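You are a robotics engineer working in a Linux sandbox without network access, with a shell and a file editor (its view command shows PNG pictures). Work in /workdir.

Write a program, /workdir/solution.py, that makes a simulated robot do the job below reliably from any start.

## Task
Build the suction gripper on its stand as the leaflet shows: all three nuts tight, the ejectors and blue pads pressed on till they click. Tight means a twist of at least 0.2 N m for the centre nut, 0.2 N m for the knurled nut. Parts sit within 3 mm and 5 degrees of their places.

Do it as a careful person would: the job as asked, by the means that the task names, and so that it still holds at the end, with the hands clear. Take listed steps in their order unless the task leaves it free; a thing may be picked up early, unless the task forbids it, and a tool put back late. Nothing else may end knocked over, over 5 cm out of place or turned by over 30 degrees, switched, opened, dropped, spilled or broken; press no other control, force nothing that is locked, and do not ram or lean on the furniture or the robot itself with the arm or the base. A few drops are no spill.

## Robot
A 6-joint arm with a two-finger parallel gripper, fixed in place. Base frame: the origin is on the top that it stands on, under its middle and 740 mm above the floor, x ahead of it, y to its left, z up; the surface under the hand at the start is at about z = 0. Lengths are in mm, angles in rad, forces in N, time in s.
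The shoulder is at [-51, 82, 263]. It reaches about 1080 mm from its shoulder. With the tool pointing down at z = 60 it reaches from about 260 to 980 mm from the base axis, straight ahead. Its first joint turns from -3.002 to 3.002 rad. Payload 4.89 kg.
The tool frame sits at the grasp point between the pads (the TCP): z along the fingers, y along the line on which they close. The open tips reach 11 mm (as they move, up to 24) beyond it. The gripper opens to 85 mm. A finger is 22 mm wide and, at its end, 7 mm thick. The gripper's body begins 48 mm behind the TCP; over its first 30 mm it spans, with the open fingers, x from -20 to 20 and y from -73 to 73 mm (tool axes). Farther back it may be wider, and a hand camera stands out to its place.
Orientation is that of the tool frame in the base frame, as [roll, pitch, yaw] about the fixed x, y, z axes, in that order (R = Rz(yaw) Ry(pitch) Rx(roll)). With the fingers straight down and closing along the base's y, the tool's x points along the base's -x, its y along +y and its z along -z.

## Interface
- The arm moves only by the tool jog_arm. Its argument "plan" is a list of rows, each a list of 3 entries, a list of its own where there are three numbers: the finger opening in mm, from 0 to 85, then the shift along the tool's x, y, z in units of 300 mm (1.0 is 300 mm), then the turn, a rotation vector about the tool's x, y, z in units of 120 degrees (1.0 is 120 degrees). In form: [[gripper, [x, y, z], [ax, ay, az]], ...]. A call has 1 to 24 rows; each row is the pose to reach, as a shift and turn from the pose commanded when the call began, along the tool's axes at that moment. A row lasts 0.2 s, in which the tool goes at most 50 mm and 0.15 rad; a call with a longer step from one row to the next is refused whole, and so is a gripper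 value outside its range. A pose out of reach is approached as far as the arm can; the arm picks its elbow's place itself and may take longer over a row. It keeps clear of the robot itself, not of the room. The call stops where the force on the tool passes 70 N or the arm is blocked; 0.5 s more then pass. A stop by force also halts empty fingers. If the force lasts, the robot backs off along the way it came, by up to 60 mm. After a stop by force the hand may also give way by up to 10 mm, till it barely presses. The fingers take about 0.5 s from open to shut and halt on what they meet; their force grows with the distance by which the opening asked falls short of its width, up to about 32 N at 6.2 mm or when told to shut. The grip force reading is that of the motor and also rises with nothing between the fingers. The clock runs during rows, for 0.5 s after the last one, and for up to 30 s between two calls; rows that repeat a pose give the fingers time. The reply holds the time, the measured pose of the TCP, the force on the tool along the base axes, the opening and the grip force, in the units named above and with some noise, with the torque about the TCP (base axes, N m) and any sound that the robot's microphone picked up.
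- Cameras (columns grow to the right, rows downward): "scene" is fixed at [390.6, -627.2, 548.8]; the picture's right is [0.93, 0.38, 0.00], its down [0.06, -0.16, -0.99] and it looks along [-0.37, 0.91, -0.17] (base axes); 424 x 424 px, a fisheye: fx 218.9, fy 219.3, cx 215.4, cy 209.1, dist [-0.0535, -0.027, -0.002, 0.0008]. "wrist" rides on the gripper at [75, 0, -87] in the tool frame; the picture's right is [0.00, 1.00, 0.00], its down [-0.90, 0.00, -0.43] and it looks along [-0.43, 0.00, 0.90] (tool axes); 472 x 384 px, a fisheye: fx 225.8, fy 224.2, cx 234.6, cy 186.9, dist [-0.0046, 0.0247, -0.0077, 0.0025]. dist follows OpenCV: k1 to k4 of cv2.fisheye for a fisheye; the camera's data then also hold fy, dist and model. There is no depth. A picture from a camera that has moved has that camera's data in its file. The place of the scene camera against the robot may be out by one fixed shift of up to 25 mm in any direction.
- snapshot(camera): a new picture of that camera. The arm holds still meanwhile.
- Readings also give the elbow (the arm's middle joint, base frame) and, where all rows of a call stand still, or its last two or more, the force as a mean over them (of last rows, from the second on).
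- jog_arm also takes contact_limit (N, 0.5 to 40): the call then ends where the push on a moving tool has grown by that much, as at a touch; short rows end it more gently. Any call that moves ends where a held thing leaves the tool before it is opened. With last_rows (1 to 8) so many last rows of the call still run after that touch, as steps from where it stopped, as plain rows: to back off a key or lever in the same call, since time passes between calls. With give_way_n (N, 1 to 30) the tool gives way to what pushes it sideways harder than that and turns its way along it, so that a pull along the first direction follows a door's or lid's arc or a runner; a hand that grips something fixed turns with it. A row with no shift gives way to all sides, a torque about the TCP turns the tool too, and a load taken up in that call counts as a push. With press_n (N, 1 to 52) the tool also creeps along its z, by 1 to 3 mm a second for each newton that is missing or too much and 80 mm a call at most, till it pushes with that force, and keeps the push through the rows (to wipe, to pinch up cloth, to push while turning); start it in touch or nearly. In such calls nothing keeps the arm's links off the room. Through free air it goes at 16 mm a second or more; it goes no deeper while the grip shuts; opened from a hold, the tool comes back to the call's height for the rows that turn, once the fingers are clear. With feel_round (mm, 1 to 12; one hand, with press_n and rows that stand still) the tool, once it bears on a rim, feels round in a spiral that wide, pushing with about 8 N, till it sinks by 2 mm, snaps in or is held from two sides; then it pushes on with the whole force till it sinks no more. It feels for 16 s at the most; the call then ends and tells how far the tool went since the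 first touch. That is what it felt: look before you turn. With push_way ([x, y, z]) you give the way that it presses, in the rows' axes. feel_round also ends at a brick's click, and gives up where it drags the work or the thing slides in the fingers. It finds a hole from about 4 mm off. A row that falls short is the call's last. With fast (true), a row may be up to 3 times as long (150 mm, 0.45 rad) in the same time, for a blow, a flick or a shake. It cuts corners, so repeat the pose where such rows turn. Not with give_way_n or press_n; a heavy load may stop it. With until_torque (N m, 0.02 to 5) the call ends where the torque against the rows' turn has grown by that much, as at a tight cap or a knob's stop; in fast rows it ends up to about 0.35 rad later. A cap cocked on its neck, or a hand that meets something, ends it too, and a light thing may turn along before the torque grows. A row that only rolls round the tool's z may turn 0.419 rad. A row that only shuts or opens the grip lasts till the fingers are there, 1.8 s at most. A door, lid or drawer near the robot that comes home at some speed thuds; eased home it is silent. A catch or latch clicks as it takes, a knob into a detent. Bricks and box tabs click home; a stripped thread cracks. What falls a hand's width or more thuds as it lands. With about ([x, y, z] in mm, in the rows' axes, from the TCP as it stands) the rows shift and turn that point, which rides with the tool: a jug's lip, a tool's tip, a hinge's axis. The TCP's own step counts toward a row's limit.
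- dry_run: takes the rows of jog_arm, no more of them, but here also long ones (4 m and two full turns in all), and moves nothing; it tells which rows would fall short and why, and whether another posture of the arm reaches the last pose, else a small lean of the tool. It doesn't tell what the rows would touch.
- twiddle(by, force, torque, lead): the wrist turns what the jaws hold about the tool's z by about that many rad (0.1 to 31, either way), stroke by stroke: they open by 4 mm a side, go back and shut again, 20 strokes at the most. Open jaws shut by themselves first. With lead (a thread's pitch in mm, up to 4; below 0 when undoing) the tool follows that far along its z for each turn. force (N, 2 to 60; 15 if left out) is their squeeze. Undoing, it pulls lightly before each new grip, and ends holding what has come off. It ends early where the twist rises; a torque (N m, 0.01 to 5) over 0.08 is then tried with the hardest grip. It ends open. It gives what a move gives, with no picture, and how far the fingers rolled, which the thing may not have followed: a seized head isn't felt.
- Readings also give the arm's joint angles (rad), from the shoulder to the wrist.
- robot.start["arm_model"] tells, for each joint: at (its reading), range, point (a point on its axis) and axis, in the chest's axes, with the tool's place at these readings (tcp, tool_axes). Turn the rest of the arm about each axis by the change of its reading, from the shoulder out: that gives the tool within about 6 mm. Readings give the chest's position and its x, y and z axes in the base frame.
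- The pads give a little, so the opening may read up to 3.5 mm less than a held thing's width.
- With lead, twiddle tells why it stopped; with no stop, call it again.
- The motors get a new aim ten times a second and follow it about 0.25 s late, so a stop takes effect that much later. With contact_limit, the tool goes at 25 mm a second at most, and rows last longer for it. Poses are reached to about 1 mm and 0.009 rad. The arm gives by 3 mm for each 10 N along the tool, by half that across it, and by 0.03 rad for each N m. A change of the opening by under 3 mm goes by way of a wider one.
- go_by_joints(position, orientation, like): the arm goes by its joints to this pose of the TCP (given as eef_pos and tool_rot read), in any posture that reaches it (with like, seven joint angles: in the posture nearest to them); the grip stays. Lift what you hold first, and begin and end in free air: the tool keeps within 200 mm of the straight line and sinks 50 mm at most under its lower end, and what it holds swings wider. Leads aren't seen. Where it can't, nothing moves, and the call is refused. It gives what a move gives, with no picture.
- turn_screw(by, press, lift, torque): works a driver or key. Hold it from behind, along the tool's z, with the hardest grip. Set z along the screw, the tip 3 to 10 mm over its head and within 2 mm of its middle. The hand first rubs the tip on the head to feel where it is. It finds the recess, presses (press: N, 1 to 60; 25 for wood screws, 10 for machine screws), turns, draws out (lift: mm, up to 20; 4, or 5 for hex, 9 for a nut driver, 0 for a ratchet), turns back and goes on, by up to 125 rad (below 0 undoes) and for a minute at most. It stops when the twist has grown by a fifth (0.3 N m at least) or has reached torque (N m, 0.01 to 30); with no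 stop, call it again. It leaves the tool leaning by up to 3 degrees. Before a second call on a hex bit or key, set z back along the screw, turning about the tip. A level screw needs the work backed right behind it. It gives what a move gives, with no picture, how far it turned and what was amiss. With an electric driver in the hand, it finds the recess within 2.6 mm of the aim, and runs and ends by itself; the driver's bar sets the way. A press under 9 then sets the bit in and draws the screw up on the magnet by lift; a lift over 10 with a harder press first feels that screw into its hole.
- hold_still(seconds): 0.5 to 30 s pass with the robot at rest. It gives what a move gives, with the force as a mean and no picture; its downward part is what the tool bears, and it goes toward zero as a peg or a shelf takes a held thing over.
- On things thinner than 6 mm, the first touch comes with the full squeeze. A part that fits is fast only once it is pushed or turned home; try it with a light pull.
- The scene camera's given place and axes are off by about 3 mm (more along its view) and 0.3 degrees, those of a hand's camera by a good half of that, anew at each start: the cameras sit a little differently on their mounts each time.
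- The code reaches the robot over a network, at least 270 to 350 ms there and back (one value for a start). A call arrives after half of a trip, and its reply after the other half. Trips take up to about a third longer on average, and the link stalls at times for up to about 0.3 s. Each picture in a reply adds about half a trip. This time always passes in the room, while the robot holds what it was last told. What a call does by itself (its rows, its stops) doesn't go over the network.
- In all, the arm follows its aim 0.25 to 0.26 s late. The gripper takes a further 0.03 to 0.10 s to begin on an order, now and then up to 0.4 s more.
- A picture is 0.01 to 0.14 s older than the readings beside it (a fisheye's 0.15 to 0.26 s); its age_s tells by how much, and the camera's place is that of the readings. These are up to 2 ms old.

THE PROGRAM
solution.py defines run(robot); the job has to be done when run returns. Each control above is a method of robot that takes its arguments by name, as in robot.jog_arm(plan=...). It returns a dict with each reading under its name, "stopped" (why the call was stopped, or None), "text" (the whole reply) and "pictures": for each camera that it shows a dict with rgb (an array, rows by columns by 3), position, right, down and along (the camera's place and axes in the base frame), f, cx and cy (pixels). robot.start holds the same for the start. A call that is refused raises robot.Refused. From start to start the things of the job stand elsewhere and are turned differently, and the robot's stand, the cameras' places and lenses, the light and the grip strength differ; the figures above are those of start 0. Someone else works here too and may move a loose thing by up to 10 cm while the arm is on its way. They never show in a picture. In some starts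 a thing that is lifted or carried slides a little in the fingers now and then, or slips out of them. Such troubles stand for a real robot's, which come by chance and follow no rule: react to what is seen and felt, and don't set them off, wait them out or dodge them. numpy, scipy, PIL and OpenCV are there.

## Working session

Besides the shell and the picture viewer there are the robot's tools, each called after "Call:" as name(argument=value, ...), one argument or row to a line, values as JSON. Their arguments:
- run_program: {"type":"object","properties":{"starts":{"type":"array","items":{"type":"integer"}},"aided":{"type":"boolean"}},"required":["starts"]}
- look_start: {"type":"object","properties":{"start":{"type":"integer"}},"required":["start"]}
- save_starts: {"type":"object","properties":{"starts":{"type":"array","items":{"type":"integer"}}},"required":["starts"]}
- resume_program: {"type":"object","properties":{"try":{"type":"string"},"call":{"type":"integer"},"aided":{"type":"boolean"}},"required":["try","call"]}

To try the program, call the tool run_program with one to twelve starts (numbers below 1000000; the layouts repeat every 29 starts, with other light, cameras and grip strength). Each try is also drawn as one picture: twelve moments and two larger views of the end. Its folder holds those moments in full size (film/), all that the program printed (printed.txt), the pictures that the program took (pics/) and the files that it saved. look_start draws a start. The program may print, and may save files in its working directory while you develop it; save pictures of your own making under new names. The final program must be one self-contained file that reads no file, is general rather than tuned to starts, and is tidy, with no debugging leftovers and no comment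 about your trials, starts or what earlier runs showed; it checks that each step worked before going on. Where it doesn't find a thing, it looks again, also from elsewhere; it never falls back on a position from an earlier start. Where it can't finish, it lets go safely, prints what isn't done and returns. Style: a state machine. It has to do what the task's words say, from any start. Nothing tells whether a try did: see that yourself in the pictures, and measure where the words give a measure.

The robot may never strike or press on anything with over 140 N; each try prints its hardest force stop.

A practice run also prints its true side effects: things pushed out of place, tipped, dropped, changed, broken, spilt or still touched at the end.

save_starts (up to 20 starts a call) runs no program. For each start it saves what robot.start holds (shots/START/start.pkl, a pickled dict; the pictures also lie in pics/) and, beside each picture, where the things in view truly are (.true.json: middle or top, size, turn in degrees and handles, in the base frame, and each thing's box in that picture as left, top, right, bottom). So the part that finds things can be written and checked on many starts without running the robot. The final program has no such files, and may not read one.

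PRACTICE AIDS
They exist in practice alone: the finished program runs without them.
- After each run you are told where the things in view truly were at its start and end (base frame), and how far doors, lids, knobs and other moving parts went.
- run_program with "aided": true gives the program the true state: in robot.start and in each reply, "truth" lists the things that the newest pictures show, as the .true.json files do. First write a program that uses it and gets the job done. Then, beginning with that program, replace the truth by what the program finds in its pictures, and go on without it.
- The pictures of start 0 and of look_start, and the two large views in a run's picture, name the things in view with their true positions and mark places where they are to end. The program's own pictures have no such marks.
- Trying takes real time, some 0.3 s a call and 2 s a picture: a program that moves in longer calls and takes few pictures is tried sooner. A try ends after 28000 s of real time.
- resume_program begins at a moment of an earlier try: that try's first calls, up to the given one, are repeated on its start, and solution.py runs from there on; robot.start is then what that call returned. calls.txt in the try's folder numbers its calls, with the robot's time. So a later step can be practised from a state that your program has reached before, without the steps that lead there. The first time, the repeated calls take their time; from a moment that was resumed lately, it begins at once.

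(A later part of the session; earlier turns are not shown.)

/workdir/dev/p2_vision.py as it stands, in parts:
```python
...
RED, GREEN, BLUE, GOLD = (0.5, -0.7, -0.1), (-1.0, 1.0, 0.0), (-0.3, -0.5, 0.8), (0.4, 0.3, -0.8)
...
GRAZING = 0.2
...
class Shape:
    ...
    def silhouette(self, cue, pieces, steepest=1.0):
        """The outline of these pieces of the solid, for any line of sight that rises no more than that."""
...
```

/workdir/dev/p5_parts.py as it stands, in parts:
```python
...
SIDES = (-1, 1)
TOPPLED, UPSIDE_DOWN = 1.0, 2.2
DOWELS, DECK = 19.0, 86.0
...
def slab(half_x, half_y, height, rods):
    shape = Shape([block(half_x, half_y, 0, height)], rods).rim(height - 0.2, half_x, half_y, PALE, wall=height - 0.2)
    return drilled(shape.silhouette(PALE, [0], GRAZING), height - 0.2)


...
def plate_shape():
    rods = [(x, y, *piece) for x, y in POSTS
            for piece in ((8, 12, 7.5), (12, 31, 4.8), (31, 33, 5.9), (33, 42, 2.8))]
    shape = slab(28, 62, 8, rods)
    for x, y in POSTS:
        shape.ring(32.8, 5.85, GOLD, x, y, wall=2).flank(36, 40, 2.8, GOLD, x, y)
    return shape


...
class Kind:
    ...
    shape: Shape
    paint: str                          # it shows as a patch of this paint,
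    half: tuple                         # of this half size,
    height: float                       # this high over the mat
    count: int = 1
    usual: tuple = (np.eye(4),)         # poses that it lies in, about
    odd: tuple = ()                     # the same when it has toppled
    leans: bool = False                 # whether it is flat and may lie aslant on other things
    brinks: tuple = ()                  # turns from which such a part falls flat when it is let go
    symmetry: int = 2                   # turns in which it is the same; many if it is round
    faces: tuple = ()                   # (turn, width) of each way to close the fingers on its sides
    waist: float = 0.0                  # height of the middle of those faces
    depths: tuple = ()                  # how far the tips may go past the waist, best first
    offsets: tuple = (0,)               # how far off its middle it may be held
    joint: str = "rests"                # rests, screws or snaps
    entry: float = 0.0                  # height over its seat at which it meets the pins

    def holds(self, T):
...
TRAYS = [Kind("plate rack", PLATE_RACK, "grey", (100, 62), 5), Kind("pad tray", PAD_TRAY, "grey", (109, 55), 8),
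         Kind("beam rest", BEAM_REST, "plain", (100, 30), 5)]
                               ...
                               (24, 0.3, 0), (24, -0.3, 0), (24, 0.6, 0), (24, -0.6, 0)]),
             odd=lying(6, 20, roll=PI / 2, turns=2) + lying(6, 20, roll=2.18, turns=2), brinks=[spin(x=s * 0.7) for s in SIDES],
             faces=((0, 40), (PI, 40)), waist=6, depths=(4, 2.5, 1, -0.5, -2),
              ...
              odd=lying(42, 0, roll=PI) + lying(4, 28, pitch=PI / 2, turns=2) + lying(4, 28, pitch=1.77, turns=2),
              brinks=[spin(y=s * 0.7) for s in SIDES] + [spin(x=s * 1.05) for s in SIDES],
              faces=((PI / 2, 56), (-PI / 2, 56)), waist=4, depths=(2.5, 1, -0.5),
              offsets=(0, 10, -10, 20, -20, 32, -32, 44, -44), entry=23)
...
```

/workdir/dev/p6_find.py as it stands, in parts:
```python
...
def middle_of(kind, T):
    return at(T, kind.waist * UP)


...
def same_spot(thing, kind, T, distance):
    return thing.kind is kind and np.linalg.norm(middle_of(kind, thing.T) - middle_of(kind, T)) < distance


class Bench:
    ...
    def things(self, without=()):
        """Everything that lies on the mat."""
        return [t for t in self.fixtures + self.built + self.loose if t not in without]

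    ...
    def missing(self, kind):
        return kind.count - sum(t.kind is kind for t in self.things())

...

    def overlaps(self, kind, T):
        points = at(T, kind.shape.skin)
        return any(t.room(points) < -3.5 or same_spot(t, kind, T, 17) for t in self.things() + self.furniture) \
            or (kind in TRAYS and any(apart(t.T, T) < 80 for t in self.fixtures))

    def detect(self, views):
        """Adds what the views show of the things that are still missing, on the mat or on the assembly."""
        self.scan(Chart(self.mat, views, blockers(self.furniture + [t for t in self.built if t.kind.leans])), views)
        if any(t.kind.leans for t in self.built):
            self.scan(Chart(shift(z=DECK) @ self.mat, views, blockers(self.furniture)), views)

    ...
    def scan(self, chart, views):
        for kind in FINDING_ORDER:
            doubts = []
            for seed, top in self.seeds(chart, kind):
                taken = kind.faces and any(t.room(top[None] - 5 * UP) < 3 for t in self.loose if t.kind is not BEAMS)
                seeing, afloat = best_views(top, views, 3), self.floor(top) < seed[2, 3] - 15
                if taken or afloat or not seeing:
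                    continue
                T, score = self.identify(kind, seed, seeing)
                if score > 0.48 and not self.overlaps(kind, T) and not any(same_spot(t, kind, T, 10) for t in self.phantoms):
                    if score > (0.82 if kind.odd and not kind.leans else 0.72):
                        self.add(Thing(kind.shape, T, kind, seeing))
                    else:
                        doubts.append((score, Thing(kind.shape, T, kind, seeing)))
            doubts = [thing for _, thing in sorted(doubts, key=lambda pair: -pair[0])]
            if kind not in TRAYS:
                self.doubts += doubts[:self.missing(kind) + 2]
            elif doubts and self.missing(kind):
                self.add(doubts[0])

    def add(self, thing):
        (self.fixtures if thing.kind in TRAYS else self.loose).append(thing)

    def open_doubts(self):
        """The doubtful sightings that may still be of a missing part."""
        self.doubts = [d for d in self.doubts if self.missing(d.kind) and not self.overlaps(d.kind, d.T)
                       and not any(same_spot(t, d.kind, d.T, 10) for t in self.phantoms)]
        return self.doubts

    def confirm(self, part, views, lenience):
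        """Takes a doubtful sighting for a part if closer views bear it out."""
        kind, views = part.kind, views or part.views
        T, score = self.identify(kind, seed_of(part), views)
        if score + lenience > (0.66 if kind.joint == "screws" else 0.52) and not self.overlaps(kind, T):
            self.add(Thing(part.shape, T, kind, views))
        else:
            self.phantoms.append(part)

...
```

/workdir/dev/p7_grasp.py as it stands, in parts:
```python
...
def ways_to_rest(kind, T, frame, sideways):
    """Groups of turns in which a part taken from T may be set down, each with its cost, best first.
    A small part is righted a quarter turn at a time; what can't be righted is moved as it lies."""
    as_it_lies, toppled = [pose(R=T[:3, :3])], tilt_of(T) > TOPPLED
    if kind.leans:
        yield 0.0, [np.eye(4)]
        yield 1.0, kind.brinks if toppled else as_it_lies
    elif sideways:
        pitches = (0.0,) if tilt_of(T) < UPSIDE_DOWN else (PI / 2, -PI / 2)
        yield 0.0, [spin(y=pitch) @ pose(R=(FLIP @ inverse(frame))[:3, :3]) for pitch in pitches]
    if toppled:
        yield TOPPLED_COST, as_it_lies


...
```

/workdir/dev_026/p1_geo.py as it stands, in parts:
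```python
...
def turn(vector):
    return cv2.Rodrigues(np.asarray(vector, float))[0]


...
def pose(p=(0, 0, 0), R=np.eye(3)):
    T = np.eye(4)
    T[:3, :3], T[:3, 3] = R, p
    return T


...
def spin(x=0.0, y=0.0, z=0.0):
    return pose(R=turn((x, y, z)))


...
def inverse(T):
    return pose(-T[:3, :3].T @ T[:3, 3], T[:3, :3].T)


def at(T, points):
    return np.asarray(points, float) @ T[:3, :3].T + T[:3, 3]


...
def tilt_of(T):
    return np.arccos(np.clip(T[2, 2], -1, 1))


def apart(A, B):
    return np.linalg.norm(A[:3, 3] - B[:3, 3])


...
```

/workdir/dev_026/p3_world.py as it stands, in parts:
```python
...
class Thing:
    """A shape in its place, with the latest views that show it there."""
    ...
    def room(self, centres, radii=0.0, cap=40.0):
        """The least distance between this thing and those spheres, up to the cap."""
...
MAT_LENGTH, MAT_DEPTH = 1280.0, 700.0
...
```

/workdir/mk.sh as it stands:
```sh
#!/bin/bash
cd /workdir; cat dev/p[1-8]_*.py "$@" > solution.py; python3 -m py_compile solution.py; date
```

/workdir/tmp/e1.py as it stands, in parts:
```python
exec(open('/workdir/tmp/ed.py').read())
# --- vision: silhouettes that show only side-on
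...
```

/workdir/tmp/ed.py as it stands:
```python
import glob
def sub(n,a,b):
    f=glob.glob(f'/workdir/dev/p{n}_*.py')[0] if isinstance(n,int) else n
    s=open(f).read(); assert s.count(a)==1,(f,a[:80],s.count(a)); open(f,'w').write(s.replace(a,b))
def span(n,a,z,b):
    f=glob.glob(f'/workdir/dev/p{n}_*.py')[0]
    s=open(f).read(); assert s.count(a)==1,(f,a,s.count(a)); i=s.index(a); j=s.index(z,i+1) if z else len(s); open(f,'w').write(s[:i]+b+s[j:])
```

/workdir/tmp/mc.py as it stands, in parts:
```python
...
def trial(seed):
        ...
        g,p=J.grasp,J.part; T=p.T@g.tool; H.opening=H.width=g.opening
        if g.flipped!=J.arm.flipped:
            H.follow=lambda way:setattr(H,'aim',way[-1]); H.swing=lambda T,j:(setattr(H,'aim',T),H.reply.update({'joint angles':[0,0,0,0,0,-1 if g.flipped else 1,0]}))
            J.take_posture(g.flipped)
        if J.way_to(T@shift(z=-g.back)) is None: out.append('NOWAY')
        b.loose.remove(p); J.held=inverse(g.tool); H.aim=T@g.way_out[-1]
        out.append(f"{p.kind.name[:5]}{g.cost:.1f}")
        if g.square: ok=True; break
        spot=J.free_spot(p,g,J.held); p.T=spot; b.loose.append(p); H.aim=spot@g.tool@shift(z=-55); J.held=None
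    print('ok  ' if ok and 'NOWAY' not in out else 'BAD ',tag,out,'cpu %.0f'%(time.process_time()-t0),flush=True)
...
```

View /workdir/tmp/a.png

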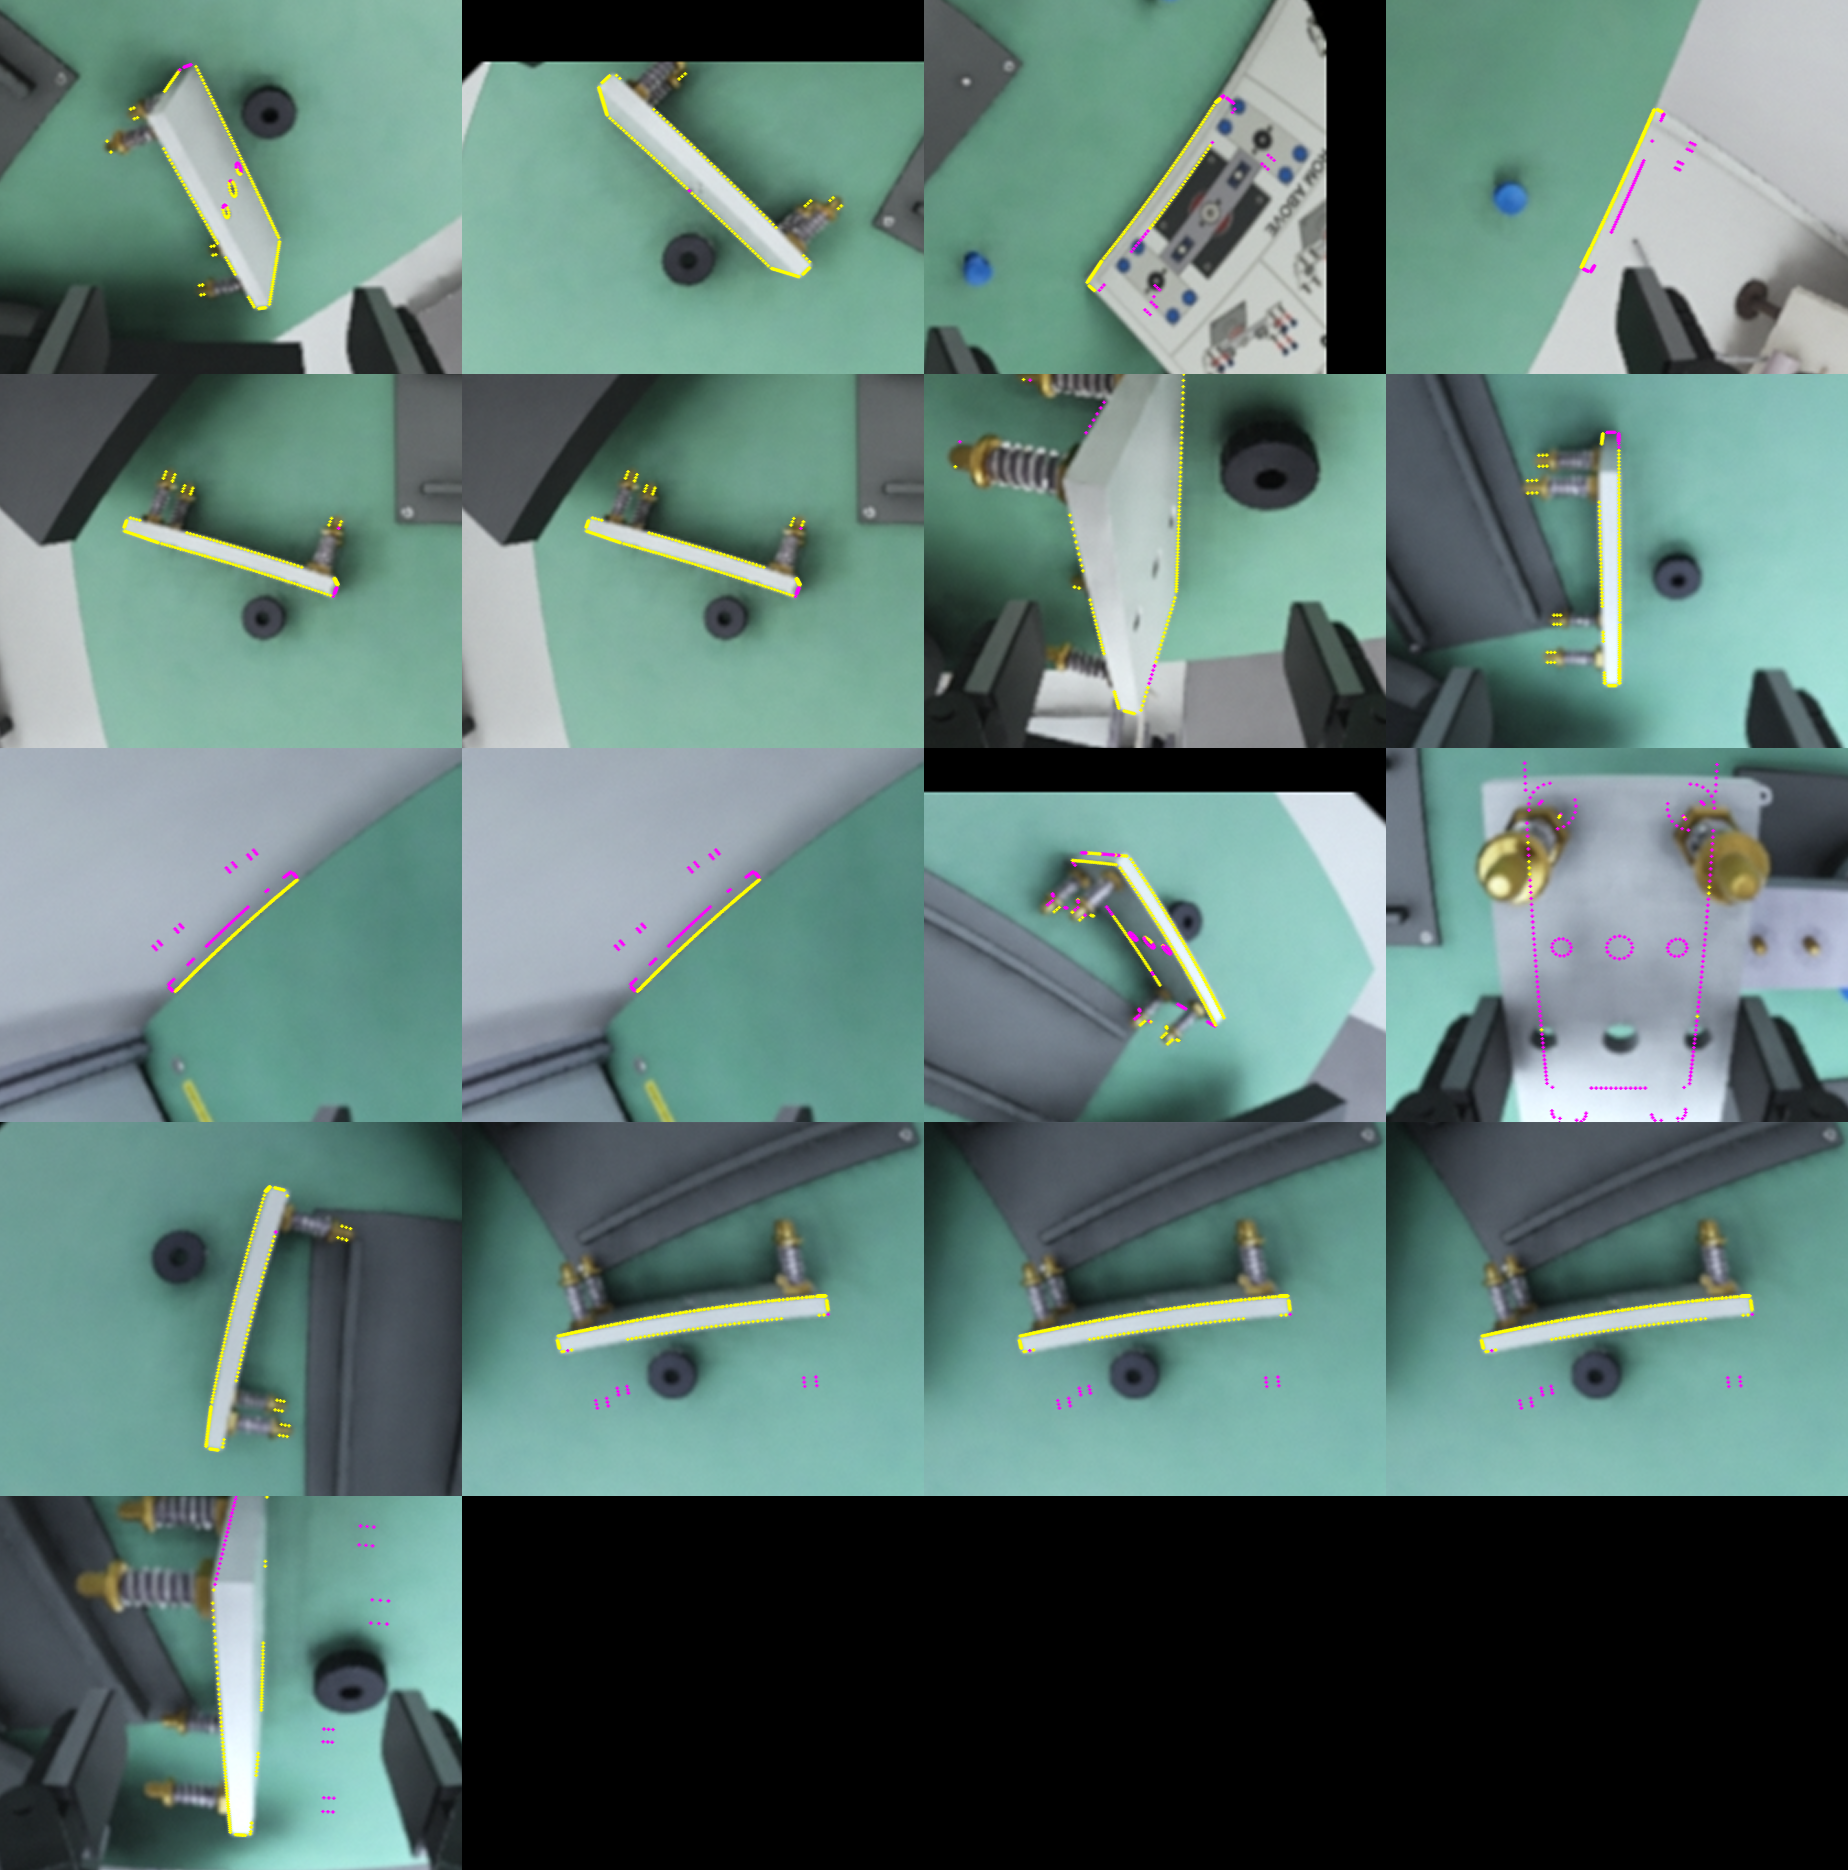

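```bash
cd /workdir; cat > tmp/e2.py <<'E'
exec(open('/workdir/tmp/ed.py').read())
sub(5,'''    brinks: tuple = ()                  # turns from which such a part falls flat when it is let go
''','')
sub(5,''', brinks=[spin(x=s * 0.7) for s in SIDES],''',''',''')
sub(5,'''              brinks=[spin(y=s * 0.7) for s in SIDES] + [spin(x=s * 1.05) for s in SIDES],
''','')
sub(5,'''    shape = slab(28, 62, 8, rods)''','''    shape = slab(28, 62, 8, rods).silhouette(GOLD, range(3, len(rods), 4), GRAZING)''')
sub(7,'''    A small part is righted a quarter turn at a time; what can't be righted is moved as it lies."""''','''    A flat part is let go at a slant from which it falls flat, a small one is righted a quarter
    turn at a time, and what can't be righted is moved as it lies."""''')
sub(7,'''        yield 0.0, [np.eye(4)]
        yield 1.0, kind.brinks if toppled else as_it_lies''','''        axis = 1.05 * frame[:3, 1] if sideways else 0.7 * frame[:3, 0]
        yield 0.0, [np.eye(4)]
        yield 1.0, [pose(R=turn(s * axis)) for s in SIDES] if toppled else as_it_lies''')
span(6,'''    def overlaps(self, kind, T):''','''    def detect(''','''    def could_be(self, kind, T):
        """Whether a thing of this kind may lie there: on the mat or on something, and in nothing."""
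        points = at(T, kind.shape.skin)
        inside = (np.abs(at(inverse(self.mat), middle_of(kind, T))[:2]) < (MAT_LENGTH / 2, MAT_DEPTH / 2)).all()
        borne = -6 < points[:, 2].min() < 35 or any(t.room(points) < 20 for t in self.built)
        return inside and borne and not (kind in TRAYS and any(apart(t.T, T) < 80 for t in self.fixtures)) \\
            and not any(t.room(points) < -3.5 or same_spot(t, kind, T, 17) for t in self.things() + self.furniture)

''')
sub(6,'''                if score > 0.48 and not self.overlaps(kind, T) and not any(same_spot(t, kind, T, 10) for t in self.phantoms):
                    if score > (0.82 if kind.odd and not kind.leans else 0.72):
                        self.add(Thing(kind.shape, T, kind, seeing))
                    else:
                        doubts.append((score, Thing(kind.shape, T, kind, seeing)))
            doubts = [thing for _, thing in sorted(doubts, key=lambda pair: -pair[0])]
''','''                if score > 0.48 and self.could_be(kind, T) and not any(same_spot(t, kind, T, 10) for t in self.phantoms):
                    if score > (0.82 if kind.joint != "rests" or tilt_of(T) > STEEP else 0.72):
                        self.add(Thing(kind.shape, T, kind, seeing))
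                    else:
                        doubts.append((score, Thing(kind.shape, T, kind, seeing)))
            doubts = [thing for _, thing in sorted(doubts, key=lambda pair: -pair[0])]
            doubts = [d for i, d in enumerate(doubts) if not any(same_spot(t, kind, d.T, 10) for t in doubts[:i])]
''')
sub(6,'''self.missing(d.kind) and not self.overlaps(d.kind, d.T)''','''self.missing(d.kind) and self.could_be(d.kind, d.T)''')
sub(6,'''        if score + lenience > (0.66 if kind.joint == "screws" else 0.52) and not self.overlaps(kind, T):''','''        plain = kind.joint == "screws" or kind.leans and tilt_of(T) > STEEP
        if score + lenience > (0.66 if plain else 0.52) and self.could_be(kind, T):''')
sub(5,'''TOPPLED, UPSIDE_DOWN = 1.0, 2.2''','''STEEP, TOPPLED, UPSIDE_DOWN = 0.72, 1.0, 2.2''')
E
python3 tmp/e2.py; grep -n "overlaps" dev/*.py tmp/*.py | head; sed -i "s/out.append(f\"{p.kind.name\[:5\]}{g.cost:.1f}\")/out.append(f\"{p.kind.name[:5]}{g.cost:.1f}\")/; s/p.T=spot; b.loose.append(p); H.aim=spot@g.tool@shift(z=-55); J.held=None/p.T=p.kind.settled(spot); b.loose.append(p); H.aim=spot@g.tool@shift(z=-55); J.held=None; out.append('%d>%d'%(180-np.degrees(tilt_of(T)),180-np.degrees(tilt_of(spot@g.tool))))/" tmp/mc.py; sed -i "s/p.T=spot; b.loose.append(p)/p.T=p.kind.settled(spot); b.loose.append(p)/" tmp/gp.py; export OMP_NUM_THREADS=1; python3 tmp/t4.py 2>&1 | cut -c1-300 | head -40; python3 tmp/mc.py 0 24 "pad plate" 2>&1 | cut -c1-200 | tail -30
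```

```text
tmp/e2.py:14:span(6,'''    def overlaps(self, kind, T):''','''    def detect(''','''    def could_be(self, kind, T):
tmp/e2.py:23:sub(6,'''                if score > 0.48 and not self.overlaps(kind, T) and not any(same_spot(t, kind, T, 10) for t in self.phantoms):
tmp/e2.py:37:sub(6,'''self.missing(d.kind) and not self.overlaps(d.kind, d.T)''','''self.missing(d.kind) and self.could_be(d.kind, d.T)''')
tmp/e2.py:38:sub(6,'''        if score + lenience > (0.66 if kind.joint == "screws" else 0.52) and not self.overlaps(kind, T):''','''        plain = kind.joint == "screws" or kind.leans and tilt_of(T) > STEEP
026_start19 53 cpu 1.5 [('pad plate', array([ 224.63, -173.91,   27.54]), 101)] doubts []
   score 0.9108209724487472
026_start19 55 cpu 22.4 [('pad plate', array([ 226.6 , -173.33,   26.62]), 101)] doubts []
   score 0.9448708405087324
026_start19 69 cpu 40.0 [] doubts [('pad plate', array([ 224.59, -173.96,   29.02]), 101)]
   score 0.5378995788181606
026_start19 83 cpu 42.5 [] doubts [('pad plate', array([ 224.54, -174.29,   25.57]), 101), ('pad plate', array([928.36, 273.2 ,  28.73]), 58)]
   score 0.5921162520576008
   score 0.5840882220709908
refresh False [0. 0. 0. 0. 0. 0.]
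True cost 5.2 sq 0 flip 0 open 20 back 48 worldlean 40 tip [-16.06   1.58   4.  ] cpu 0.289493149000009
spot [ 353.66 -173.26   18.1 ] 40.10704565915762 tool lean 60.01754385473882 [ 347.66 -175.97    0.  ]
026_start20 71 cpu 23.5 [('knurled nut', array([ 274.3, -127.3,    9.6]), 0)] doubts [('pad plate', array([272.75, -84.54,  28.19]), 91)]
   score 0.8334894744476053
026_start20 73 cpu 61.3 [] doubts [('pad plate', array([271.26, -89.59,  24.69]), 95), ('pad plate', array([389.66, 143.93,  85.83]), 0)]
   score 0.5410046434862347
   score 0.522868797744292
026_start20 87 cpu 49.0 [] doubts [('pad plate', array([272.84, -84.05,  27.82]), 90)]
   score 0.7221050122886511
026_start20 101 cpu 32.9 [] doubts [('pad plate', array([275.7 , -87.85,  30.7 ]), 80)]
   score 0.5680490449214534
refresh False [0. 0. 0. 0. 0. 0.]
True cost 4.9 sq 0 flip 0 open 20 back 48 worldlean 30 tip [-15.9   -1.36   4.  ] cpu 0.592932473000019
spot [404.88 -49.95  18.04] 40.10704565915762 tool lean 57.31038491498896 [405.5 -43.4   0. ]
ok   0 25 seat4 pad plate at [-184.   69.   27.] tilt 90 ['pad p5.2', '38>59', 'pad p0.0'] cpu 2
ok   1 15 seat4 pad plate at [96.  8. 39.] tilt 180 ['pad p6.9', '77>41', 'pad p0.1'] cpu 4
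ok   3 24 seat3 pad plate at [ 24. 154.  28.] tilt 90 ['pad p4.0', '0>49', 'pad p0.0'] cpu 1
ok   4 22 seat4 pad plate at [-106.  102.   27.] tilt 90 ['pad p5.4', '48>64', 'pad p0.1'] cpu 2
ok   5 20 seat3 pad plate at [141. -60.  26.] tilt 101 ['pad p4.8', '31>55', 'pad p0.0'] cpu 2
ok   6 14 seat4 pad plate at [-170.   77.    3.] tilt 0 ['pad p4.5', '0>0', 'pad p0.5'] cpu 2
ok   7 28 seat4 pad plate at [-162.  145.   37.] tilt 180 ['pad p14.4', '0>0', 'pad p6.3', '29>90', 'pad p0.0'] cpu 6
ok   8 22 seat3 pad plate at [-184.  -70.   27.] tilt 101 ['pad p4.1', '11>49', 'pad p0.0'] cpu 1
BAD  9 12 seat4 pad plate at [-184.  -27.    3.] tilt 0 ["FAIL the pad plate can't be grasped"] cpu 4
ok   10 23 seat3 pad plate at [-131.  -55.   27.] tilt 90 ['pad p5.1', '38>59', 'pad p0.1'] cpu 5
BAD  11 4 seat4 pad plate at [-142.   53.    2.] tilt 0 ["FAIL the pad plate can't be grasped"] cpu 2
BAD  12 19 seat4 pad plate at [-122.  -33.    3.] tilt 0 ["FAIL the pad plate can't be grasped"] cpu 1
ok   13 27 seat4 pad plate at [-131.  132.   26.] tilt 101 ['pad p8.8', '11>49', 'pad p0.1'] cpu 3
BAD  2 25 seat3 pad plate at [146.  40.  27.] tilt 101 ["FAIL the pad plate can't be grasped"] cpu 83
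BAD  15 28 seat4 pad plate at [-173.   16.    3.] tilt 0 ["FAIL the pad plate can't be grasped"] cpu 17
ok   16 17 seat4 pad plate at [115. -69.  37.] tilt 180 ['pad p7.2', '48>71', 'pad p0.0'] cpu 3
ok   17 22 seat3 pad plate at [-158.  -55.    3.] tilt 0 ['pad p7.8', '9>9', 'pad p0.1'] cpu 3
ok   18 27 seat3 pad plate at [-159.  103.   26.] tilt 101 ['pad p4.0', '11>49', 'pad p0.0'] cpu 2
ok   19 18 seat3 pad plate at [148. 186.  28.] tilt 101 ['pad p4.0', '11>49', 'pad p0.0'] cpu 2
BAD  20 26 seat3 pad plate at [-19.  31.  38.] tilt 90 ["FAIL the pad plate can't be grasped"] cpu 13
ok   21 9 seat3 pad plate at [-156.   29.   30.] tilt 101 ['pad p5.6', '40>59', 'pad p0.1'] cpu 2
ok   22 23 seat4 pad plate at [-50.  91.  37.] tilt 180 ['pad p6.2', '29>90', 'pad p0.0'] cpu 2
ok   23 1 seat3 pad plate at [-147.   34.   37.] tilt 180 ['pad p6.1', '29>90', 'pad p0.1'] cpu 3
BAD  14 5 seat4 pad plate at [137.  31.  28.] tilt 90 ['pad0.0', '0>0', 'pad0.0', '0>0', 'pad0.0', '0>0', 'pad0.0', '0>0', 'pad0.0', '0>0', 'pad0.0', '0>0'] cpu 160
```

```bash
cd /workdir; python3 - <<'E'
exec(open('/workdir/tmp/ed.py').read())
sub(5,'''slab(28, 62, 8, rods).silhouette(GOLD, range(3, len(rods), 4), GRAZING)''','''slab(28, 62, 8, rods)''')
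E
export OMP_NUM_THREADS=1; ./mk.sh dev/dbg.py; timeout 560 python3 tmp/gp.py 19 20 22 1 8 21 2>&1 | cut -c1-330
```

```text
011_start1 cpu 23 rows 476 ['EARLY pad0.0', 'regrasp cross6.4', 'missing centre nut', 'regrasp eject3.3']
011_start8 cpu 30 rows 566 ['EARLY pad p0.6', 'EARLY pad0.0', 'EARLY eject0.1', 'EARLY centr0.0', 'cross5.9', 'regrasp knurl3.3', 'regrasp knurl3.3', 'eject1.4', 'eject1.9', 'regrasp pad0.0', 'FLIP', 'unflip']
012_start20 cpu 23 rows 427 ['EARLY pad p0.2', 'EARLY pad0.0', 'FLIP', 'regrasp pad p4.3', 'unflip', 'missing knurled nut', 'missing knurled nut', 'pad1.1']
012_start19 cpu 32 rows 544 ['EARLY pad0.0', 'FLIP', 'regrasp pad p6.5', 'unflip', 'regrasp knurl3.3', 'eject1.5', 'regrasp pad3.5', 'regrasp pad3.5', 'regrasp pad4.7']
012_start22 cpu 24 rows 484 ['EARLY pad p0.1', 'EARLY pad0.0', 'EARLY knurl0.0', 'regrasp centr3.3', 'pad p6.0', 'missing knurled nut', 'regrasp eject3.6']
012_start21 cpu 34 rows 555 ['EARLY pad p1.9', 'EARLY pad0.0', 'EARLY pad2.6', 'EARLY pad0.0', 'FLIP', 'regrasp centr0.0', 'unflip', 'regrasp pad p3.5', 'FLIP', 'regrasp knurl0.0', 'unflip', 'regrasp pad3.6']
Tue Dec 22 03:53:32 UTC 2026
```

Call:
run_program(
  starts=[19,20,22,25,11,21],
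  aided=true,
)

```text
start 19: the program crashed; ended at 207 s after 77 calls; force stops 0; side effects: grip pad is still touched; picture: runs/027_start19/film.png
truly, at the start (base frame, mm): flange adapter middle [533.0, 8.0, 10.0], turned 28.0 degrees; cross beam middle [464.0, 196.0, 26.0], turned -99.0 degrees; pad plate middle [227.0, -170.0, 28.0], turned -55.0 degrees; pad plate middle [414.0, -75.0, 21.0], turned -145.0 degrees; centre nut middle [576.0, -55.0, 7.0], turned 173.0 degrees; knurled nut middle [371.0, 117.0, 7.0], turned 126.0 degrees; knurled nut middle [262.0, -196.0, 7.0], turned -96.0 degrees; vacuum ejector middle [768.0, 300.0, 18.0], turned -167.0 degrees; vacuum ejector middle [722.0, 253.0, 18.0], turned 93.0 degrees; suction pad middle [701.0, 156.0, 14.0], turned 28.0 degrees; suction pad middle [607.0, 323.0, 10.0], turned -94.0 degrees; suction pad middle [685.0, 568.0, 10.0], turned -123.0 degrees; suction pad middle [818.0, 611.0, 10.0], turned 137.0 degrees; suction pad middle [602.0, 111.0, 10.0], turned -38.0 degrees; suction pad middle [736.0, 420.0, 18.0], turned -70.0 degrees; suction pad middle [879.0, 631.0, 10.0], turned 39.0 degrees
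truly, at the end (base frame, mm): flange adapter middle [533.0, 8.0, 10.0], turned 28.0 degrees; cross beam middle [464.0, 196.0, 26.0], turned -99.0 degrees; pad plate middle [227.0, -170.0, 28.0], turned -55.0 degrees; pad plate middle [414.0, -75.0, 21.0], turned -145.0 degrees; suction pad middle [701.0, 156.0, 14.0], turned 28.0 degrees; suction pad middle [606.0, 324.0, 35.0], turned -93.0 degrees; suction pad middle [685.0, 568.0, 10.0], turned -123.0 degrees; suction pad middle [602.0, 111.0, 10.0], turned -38.0 degrees; leaflet middle [386.0, 495.0, 132.0], turned 54.0 degrees
Traceback (most recent call last):
  File "solution.py", line 2247, in run
    try: J.run()
         ~~~~~^^
  File "solution.py", line 1593, in run
    state = state()
  File "solution.py", line 1978, in pick
    if hand.feel(start @ step, 22, 5.0):
       ~~~~~~~~~^^^^^^^^^^^^^^^^^^^^^^^
  File "solution.py", line 2213, in g
    r=f(*a,**k); after(r,b,*a,**k); return r
                 ~~~~~^^^^^^^^^^^^
TypeError: run.<locals>.<lambda>() takes 4 positional arguments but 5 were given

start 20: the program crashed; ended at 181 s after 69 calls; force stops 0; side effects: grip pad is still touched; picture: runs/027_start20/film.png
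truly, at the start (base frame, mm): flange adapter middle [421.0, -87.0, 10.0], turned 143.0 degrees; cross beam middle [597.0, 110.0, 33.0], turned 45.0 degrees; pad plate middle [274.0, -80.0, 28.0], turned -52.0 degrees; pad plate middle [398.0, 79.0, 30.0], turned -20.0 degrees; centre nut middle [534.0, 120.0, 7.0], turned 54.0 degrees; knurled nut middle [275.0, -123.0, 9.0], turned -58.0 degrees; vacuum ejector middle [649.0, 566.0, 18.0], turned -27.0 degrees; suction pad middle [664.0, 610.0, 10.0], turned 130.0 degrees; suction pad middle [588.0, 485.0, 10.0], turned -56.0 degrees; suction pad middle [594.0, 323.0, 10.0], turned -179.0 degrees; suction pad middle [770.0, 243.0, 10.0], turned 160.0 degrees; suction pad middle [514.0, 197.0, 20.0], turned 106.0 degrees; suction pad middle [859.0, 362.0, 10.0], turned 162.0 degrees; suction pad middle [380.0, 313.0, 10.0], turned -17.0 degrees; suction pad middle [472.0, 420.0, 10.0], turned 27.0 degrees; leaflet middle [334.0, 492.0, 133.0], turned 50.0 degrees
truly, at the end (base frame, mm): flange adapter middle [421.0, -87.0, 10.0], turned 143.0 degrees; cross beam middle [597.0, 110.0, 33.0], turned 45.0 degrees; pad plate middle [274.0, -80.0, 28.0], turned -52.0 degrees; pad plate middle [398.0, 79.0, 30.0], turned -20.0 degrees; centre nut middle [534.0, 120.0, 7.0], turned 54.0 degrees; knurled nut middle [275.0, -123.0, 9.0], turned -58.0 degrees; vacuum ejector middle [649.0, 566.0, 18.0], turned -27.0 degrees; suction pad middle [664.0, 610.0, 10.0], turned 130.0 degrees; suction pad middle [588.0, 485.0, 10.0], turned -56.0 degrees; suction pad middle [594.0, 323.0, 34.0], turned -179.0 degrees; suction pad middle [514.0, 197.0, 20.0], turned 106.0 degrees; suction pad middle [472.0, 420.0, 10.0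], turned 27.0 degrees; leaflet middle [334.0, 492.0, 133.0], turned 50.0 degrees
Traceback (most recent call last):
  File "solution.py", line 2247, in run
    try: J.run()
         ~~~~~^^
  File "solution.py", line 1593, in run
    state = state()
  File "solution.py", line 1978, in pick
    if hand.feel(start @ step, 22, 5.0):
       ~~~~~~~~~^^^^^^^^^^^^^^^^^^^^^^^
  File "solution.py", line 2213, in g
    r=f(*a,**k); after(r,b,*a,**k); return r
                 ~~~~~^^^^^^^^^^^^
TypeError: run.<locals>.<lambda>() takes 4 positional arguments but 5 were given

start 22: the program crashed; ended at 177 s after 62 calls; force stops 0; side effects: grip pad is still touched; picture: runs/027_start22/film.png
truly, at the start (base frame, mm): flange adapter middle [362.0, 404.0, 10.0], turned 108.0 degrees; cross beam middle [480.0, 489.0, 29.0], turned -98.0 degrees; pad plate middle [445.0, 205.0, 30.0], turned 156.0 degrees; pad plate middle [186.0, 346.0, 21.0], turned 90.0 degrees; centre nut middle [155.0, 261.0, 7.0], turned 173.0 degrees; knurled nut middle [295.0, 388.0, 7.0], turned 174.0 degrees; knurled nut middle [477.0, 193.0, 8.0], turned 110.0 degrees; vacuum ejector middle [126.0, 576.0, 18.0], turned -175.0 degrees; vacuum ejector middle [410.0, 896.0, 18.0], turned -70.0 degrees; suction pad middle [458.0, 739.0, 10.0], turned -94.0 degrees; suction pad middle [143.0, 784.0, 10.0], turned -146.0 degrees; suction pad middle [402.0, 814.0, 10.0], turned -42.0 degrees; suction pad middle [226.0, 635.0, 10.0], turned 107.0 degrees; suction pad middle [123.0, 503.0, 10.0], turned -84.0 degrees; suction pad middle [417.0, 739.0, 10.0], turned -85.0 degrees
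truly, at the end (base frame, mm): flange adapter middle [362.0, 404.0, 10.0], turned 108.0 degrees; cross beam middle [480.0, 489.0, 29.0], turned -98.0 degrees; pad plate middle [445.0, 205.0, 30.0], turned 156.0 degrees; knurled nut middle [295.0, 388.0, 7.0], turned 174.0 degrees; knurled nut middle [477.0, 193.0, 8.0], turned 110.0 degrees; vacuum ejector middle [126.0, 576.0, 18.0], turned -175.0 degrees; vacuum ejector middle [410.0, 896.0, 18.0], turned -70.0 degrees; suction pad middle [458.0, 739.0, 10.0], turned -94.0 degrees; suction pad middle [143.0, 784.0, 10.0], turned -146.0 degrees; suction pad middle [402.0, 814.0, 10.0], turned -42.0 degrees; suction pad middle [226.0, 634.0, 34.0], turned 107.0 degrees; suction pad middle [123.0, 503.0, 10.0], turned -84.0 degrees; suction pad middle [417.0, 739.0, 10.0], turned -85.0 degrees; suction pad middle [87.0, 855.0, 10.0], turned 109.0 degrees; leaflet middle [-30.0, 525.0, 133.0], turned 87.0 degrees
126 pick: the pad plate isn't where it was
Traceback (most recent call last):
  File "solution.py", line 2247, in run
    try: J.run()
         ~~~~~^^
  File "solution.py", line 1593, in run
    state = state()
  File "solution.py", line 1978, in pick
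    if hand.feel(start @ step, 22, 5.0):
       ~~~~~~~~~^^^^^^^^^^^^^^^^^^^^^^^
  File "solution.py", line 2213, in g
    r=f(*a,**k); after(r,b,*a,**k); return r
                 ~~~~~^^^^^^^^^^^^
TypeError: run.<locals>.<lambda>() takes 4 positional arguments but 5 were given

start 25: the program crashed; ended at 214 s after 80 calls; force stops 0; side effects: grip plate is still touched; picture: runs/027_start25/film.png
truly, at the start (base frame, mm): flange adapter middle [435.0, 83.0, 10.0], turned -133.0 degrees; cross beam middle [597.0, 110.0, 33.0], turned 45.0 degrees; pad plate middle [246.0, 131.0, 31.0], turned -14.0 degrees; pad plate middle [347.0, -114.0, 21.0], turned -154.0 degrees; centre nut middle [468.0, -97.0, 7.0], turned -20.0 degrees; knurled nut middle [298.0, 151.0, 7.0], turned 62.0 degrees; vacuum ejector middle [846.0, 565.0, 18.0], turned 132.0 degrees; vacuum ejector middle [707.0, 277.0, 18.0], turned 128.0 degrees; suction pad middle [483.0, 382.0, 10.0], turned 95.0 degrees; suction pad middle [602.0, 431.0, 18.0], turned 153.0 degrees; suction pad middle [768.0, 382.0, 10.0], turned -98.0 degrees; suction pad middle [851.0, 418.0, 10.0], turned 143.0 degrees; suction pad middle [573.0, 368.0, 10.0], turned 179.0 degrees; suction pad middle [573.0, 293.0, 10.0], turned -22.0 degrees; suction pad middle [683.0, 417.0, 18.0], turned -169.0 degrees; suction pad middle [514.0, 441.0, 10.0], turned 160.0 degrees
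truly, at the end (base frame, mm): flange adapter middle [435.0, 83.0, 10.0], turned -133.0 degrees; cross beam middle [597.0, 110.0, 33.0], turned 45.0 degrees; pad plate middle [246.0, 131.0, 56.0], turned -15.0 degrees; pad plate middle [347.0, -114.0, 21.0], turned -154.0 degrees; centre nut middle [468.0, -97.0, 7.0], turned -20.0 degrees; knurled nut middle [298.0, 151.0, 7.0], turned 62.0 degrees; knurled nut middle [560.0, 166.0, 7.0], turned -15.0 degrees; vacuum ejector middle [707.0, 277.0, 18.0], turned 128.0 degrees; leaflet middle [291.0, 442.0, 133.0], turned 42.0 degrees
Traceback (most recent call last):
  File "solution.py", line 2247, in run
    try: J.run()
         ~~~~~^^
  File "solution.py", line 1593, in run
    state = state()
  File "solution.py", line 1978, in pick
    if hand.feel(start @ step, 22, 5.0):
       ~~~~~~~~~^^^^^^^^^^^^^^^^^^^^^^^
  File "solution.py", line 2213, in g
    r=f(*a,**k); after(r,b,*a,**k); return r
                 ~~~~~^^^^^^^^^^^^
TypeError: run.<locals>.<lambda>() takes 4 positional arguments but 5 were given

start 11: the program crashed; ended at 148 s after 58 calls; force stops 0; side effects: grip pad is still touched; picture: runs/027_start11/film.png
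truly, at the start (base frame, mm): flange adapter middle [457.0, 274.0, 10.0], turned 60.0 degrees; cross beam middle [358.0, 489.0, 22.0], turned 95.0 degrees; pad plate middle [402.0, 221.0, 21.0], turned -155.0 degrees; pad plate middle [430.0, 88.0, 21.0], turned 70.0 degrees; centre nut middle [202.0, 381.0, 7.0], turned 144.0 degrees; knurled nut middle [264.0, 384.0, 7.0], turned -27.0 degrees; knurled nut middle [329.0, 337.0, 7.0], turned 98.0 degrees; vacuum ejector middle [120.0, 928.0, 18.0], turned 65.0 degrees; suction pad middle [509.0, 571.0, 10.0], turned -56.0 degrees; suction pad middle [155.0, 725.0, 10.0], turned 49.0 degrees; suction pad middle [294.0, 629.0, 9.0], turned -108.0 degrees; suction pad middle [418.0, 750.0, 10.0], turned 146.0 degrees; suction pad middle [248.0, 619.0, 10.0], turned -66.0 degrees; suction pad middle [384.0, 959.0, 10.0], turned 172.0 degrees; suction pad middle [426.0, 697.0, 10.0], turned -97.0 degrees; suction pad middle [388.0, 854.0, 10.0], turned -85.0 degrees
truly, at the end (base frame, mm): flange adapter middle [457.0, 274.0, 10.0], turned 60.0 degrees; cross beam middle [358.0, 489.0, 22.0], turned 95.0 degrees; pad plate middle [402.0, 221.0, 21.0], turned -155.0 degrees; pad plate middle [430.0, 88.0, 21.0], turned 70.0 degrees; knurled nut middle [264.0, 384.0, 7.0], turned -27.0 degrees; vacuum ejector middle [120.0, 928.0, 18.0], turned 65.0 degrees; suction pad middle [509.0, 571.0, 10.0], turned -56.0 degrees; suction pad middle [155.0, 725.0, 10.0], turned 49.0 degrees; suction pad middle [294.0, 629.0, 9.0], turned -108.0 degrees; suction pad middle [249.0, 619.0, 36.0], turned -67.0 degrees; leaflet middle [-53.0, 503.0, 133.0], turned 74.0 degrees
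Traceback (most recent call last):
  File "solution.py", line 2247, in run
    try: J.run()
         ~~~~~^^
  File "solution.py", line 1593, in run
    state = state()
  File "solution.py", line 1978, in pick
    if hand.feel(start @ step, 22, 5.0):
       ~~~~~~~~~^^^^^^^^^^^^^^^^^^^^^^^
  File "solution.py", line 2213, in g
    r=f(*a,**k); after(r,b,*a,**k); return r
                 ~~~~~^^^^^^^^^^^^
TypeError: run.<locals>.<lambda>() takes 4 positional arguments but 5 were given

start 21: the program crashed; ended at 203 s after 78 calls; force stops 0; side effects: grip plate is still touched; picture: runs/027_start21/film.png
truly, at the start (base frame, mm): flange adapter middle [516.0, 75.0, 10.0], turned -89.0 degrees; cross beam middle [565.0, 6.0, 32.0], turned -136.0 degrees; pad plate middle [299.0, -133.0, 30.0], turned 73.0 degrees; pad plate middle [383.0, 35.0, 29.0], turned 62.0 degrees; centre nut middle [228.0, -181.0, 7.0], turned -139.0 degrees; knurled nut middle [403.0, -111.0, 7.0], turned 104.0 degrees; knurled nut middle [306.0, 162.0, 7.0], turned 136.0 degrees; vacuum ejector middle [741.0, 227.0, 18.0], turned 140.0 degrees; vacuum ejector middle [794.0, 287.0, 18.0], turned 3.0 degrees; suction pad middle [644.0, 213.0, 10.0], turned 14.0 degrees; suction pad middle [559.0, 335.0, 10.0], turned -128.0 degrees; suction pad middle [843.0, 231.0, 10.0], turned -167.0 degrees; suction pad middle [590.0, 229.0, 10.0], turned -123.0 degrees; suction pad middle [503.0, 399.0, 10.0], turned 53.0 degrees; suction pad middle [933.0, 482.0, 10.0], turned 14.0 degrees; suction pad middle [630.0, 475.0, 10.0], turned 152.0 degrees
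truly, at the end (base frame, mm): flange adapter middle [516.0, 75.0, 10.0], turned -89.0 degrees; cross beam middle [565.0, 6.0, 32.0], turned -136.0 degrees; pad plate middle [299.0, -133.0, 30.0], turned 73.0 degrees; pad plate middle [382.0, 35.0, 52.0], turned 62.0 degrees; centre nut middle [228.0, -181.0, 7.0], turned -139.0 degrees; knurled nut middle [403.0, -111.0, 7.0], turned 104.0 degrees; knurled nut middle [306.0, 162.0, 7.0], turned 136.0 degrees; vacuum ejector middle [741.0, 227.0, 18.0], turned 140.0 degrees; vacuum ejector middle [794.0, 287.0, 18.0], turned 3.0 degrees; suction pad middle [644.0, 213.0, 10.0], turned 14.0 degrees; suction pad middle [559.0, 335.0, 10.0], turned -128.0 degrees; suction pad middle [843.0, 231.0, 10.0], turned -167.0 degrees; suction pad middle [630.0, 475.0, 10.0], turned 152.0 degrees; leaflet middle [325.0, 443.0, 132.0], turned 51.0 degrees
Traceback (most recent call last):
  File "solution.py", line 2247, in run
    try: J.run()
         ~~~~~^^
  File "solution.py", line 1593, in run
    state = state()
  File "solution.py", line 1978, in pick
    if hand.feel(start @ step, 22, 5.0):
       ~~~~~~~~~^^^^^^^^^^^^^^^^^^^^^^^
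  File "solution.py", line 2213, in g
    r=f(*a,**k); after(r,b,*a,**k); return r
                 ~~~~~^^^^^^^^^^^^
TypeError: run.<locals>.<lambda>() takes 4 positional arguments but 5 were given
```

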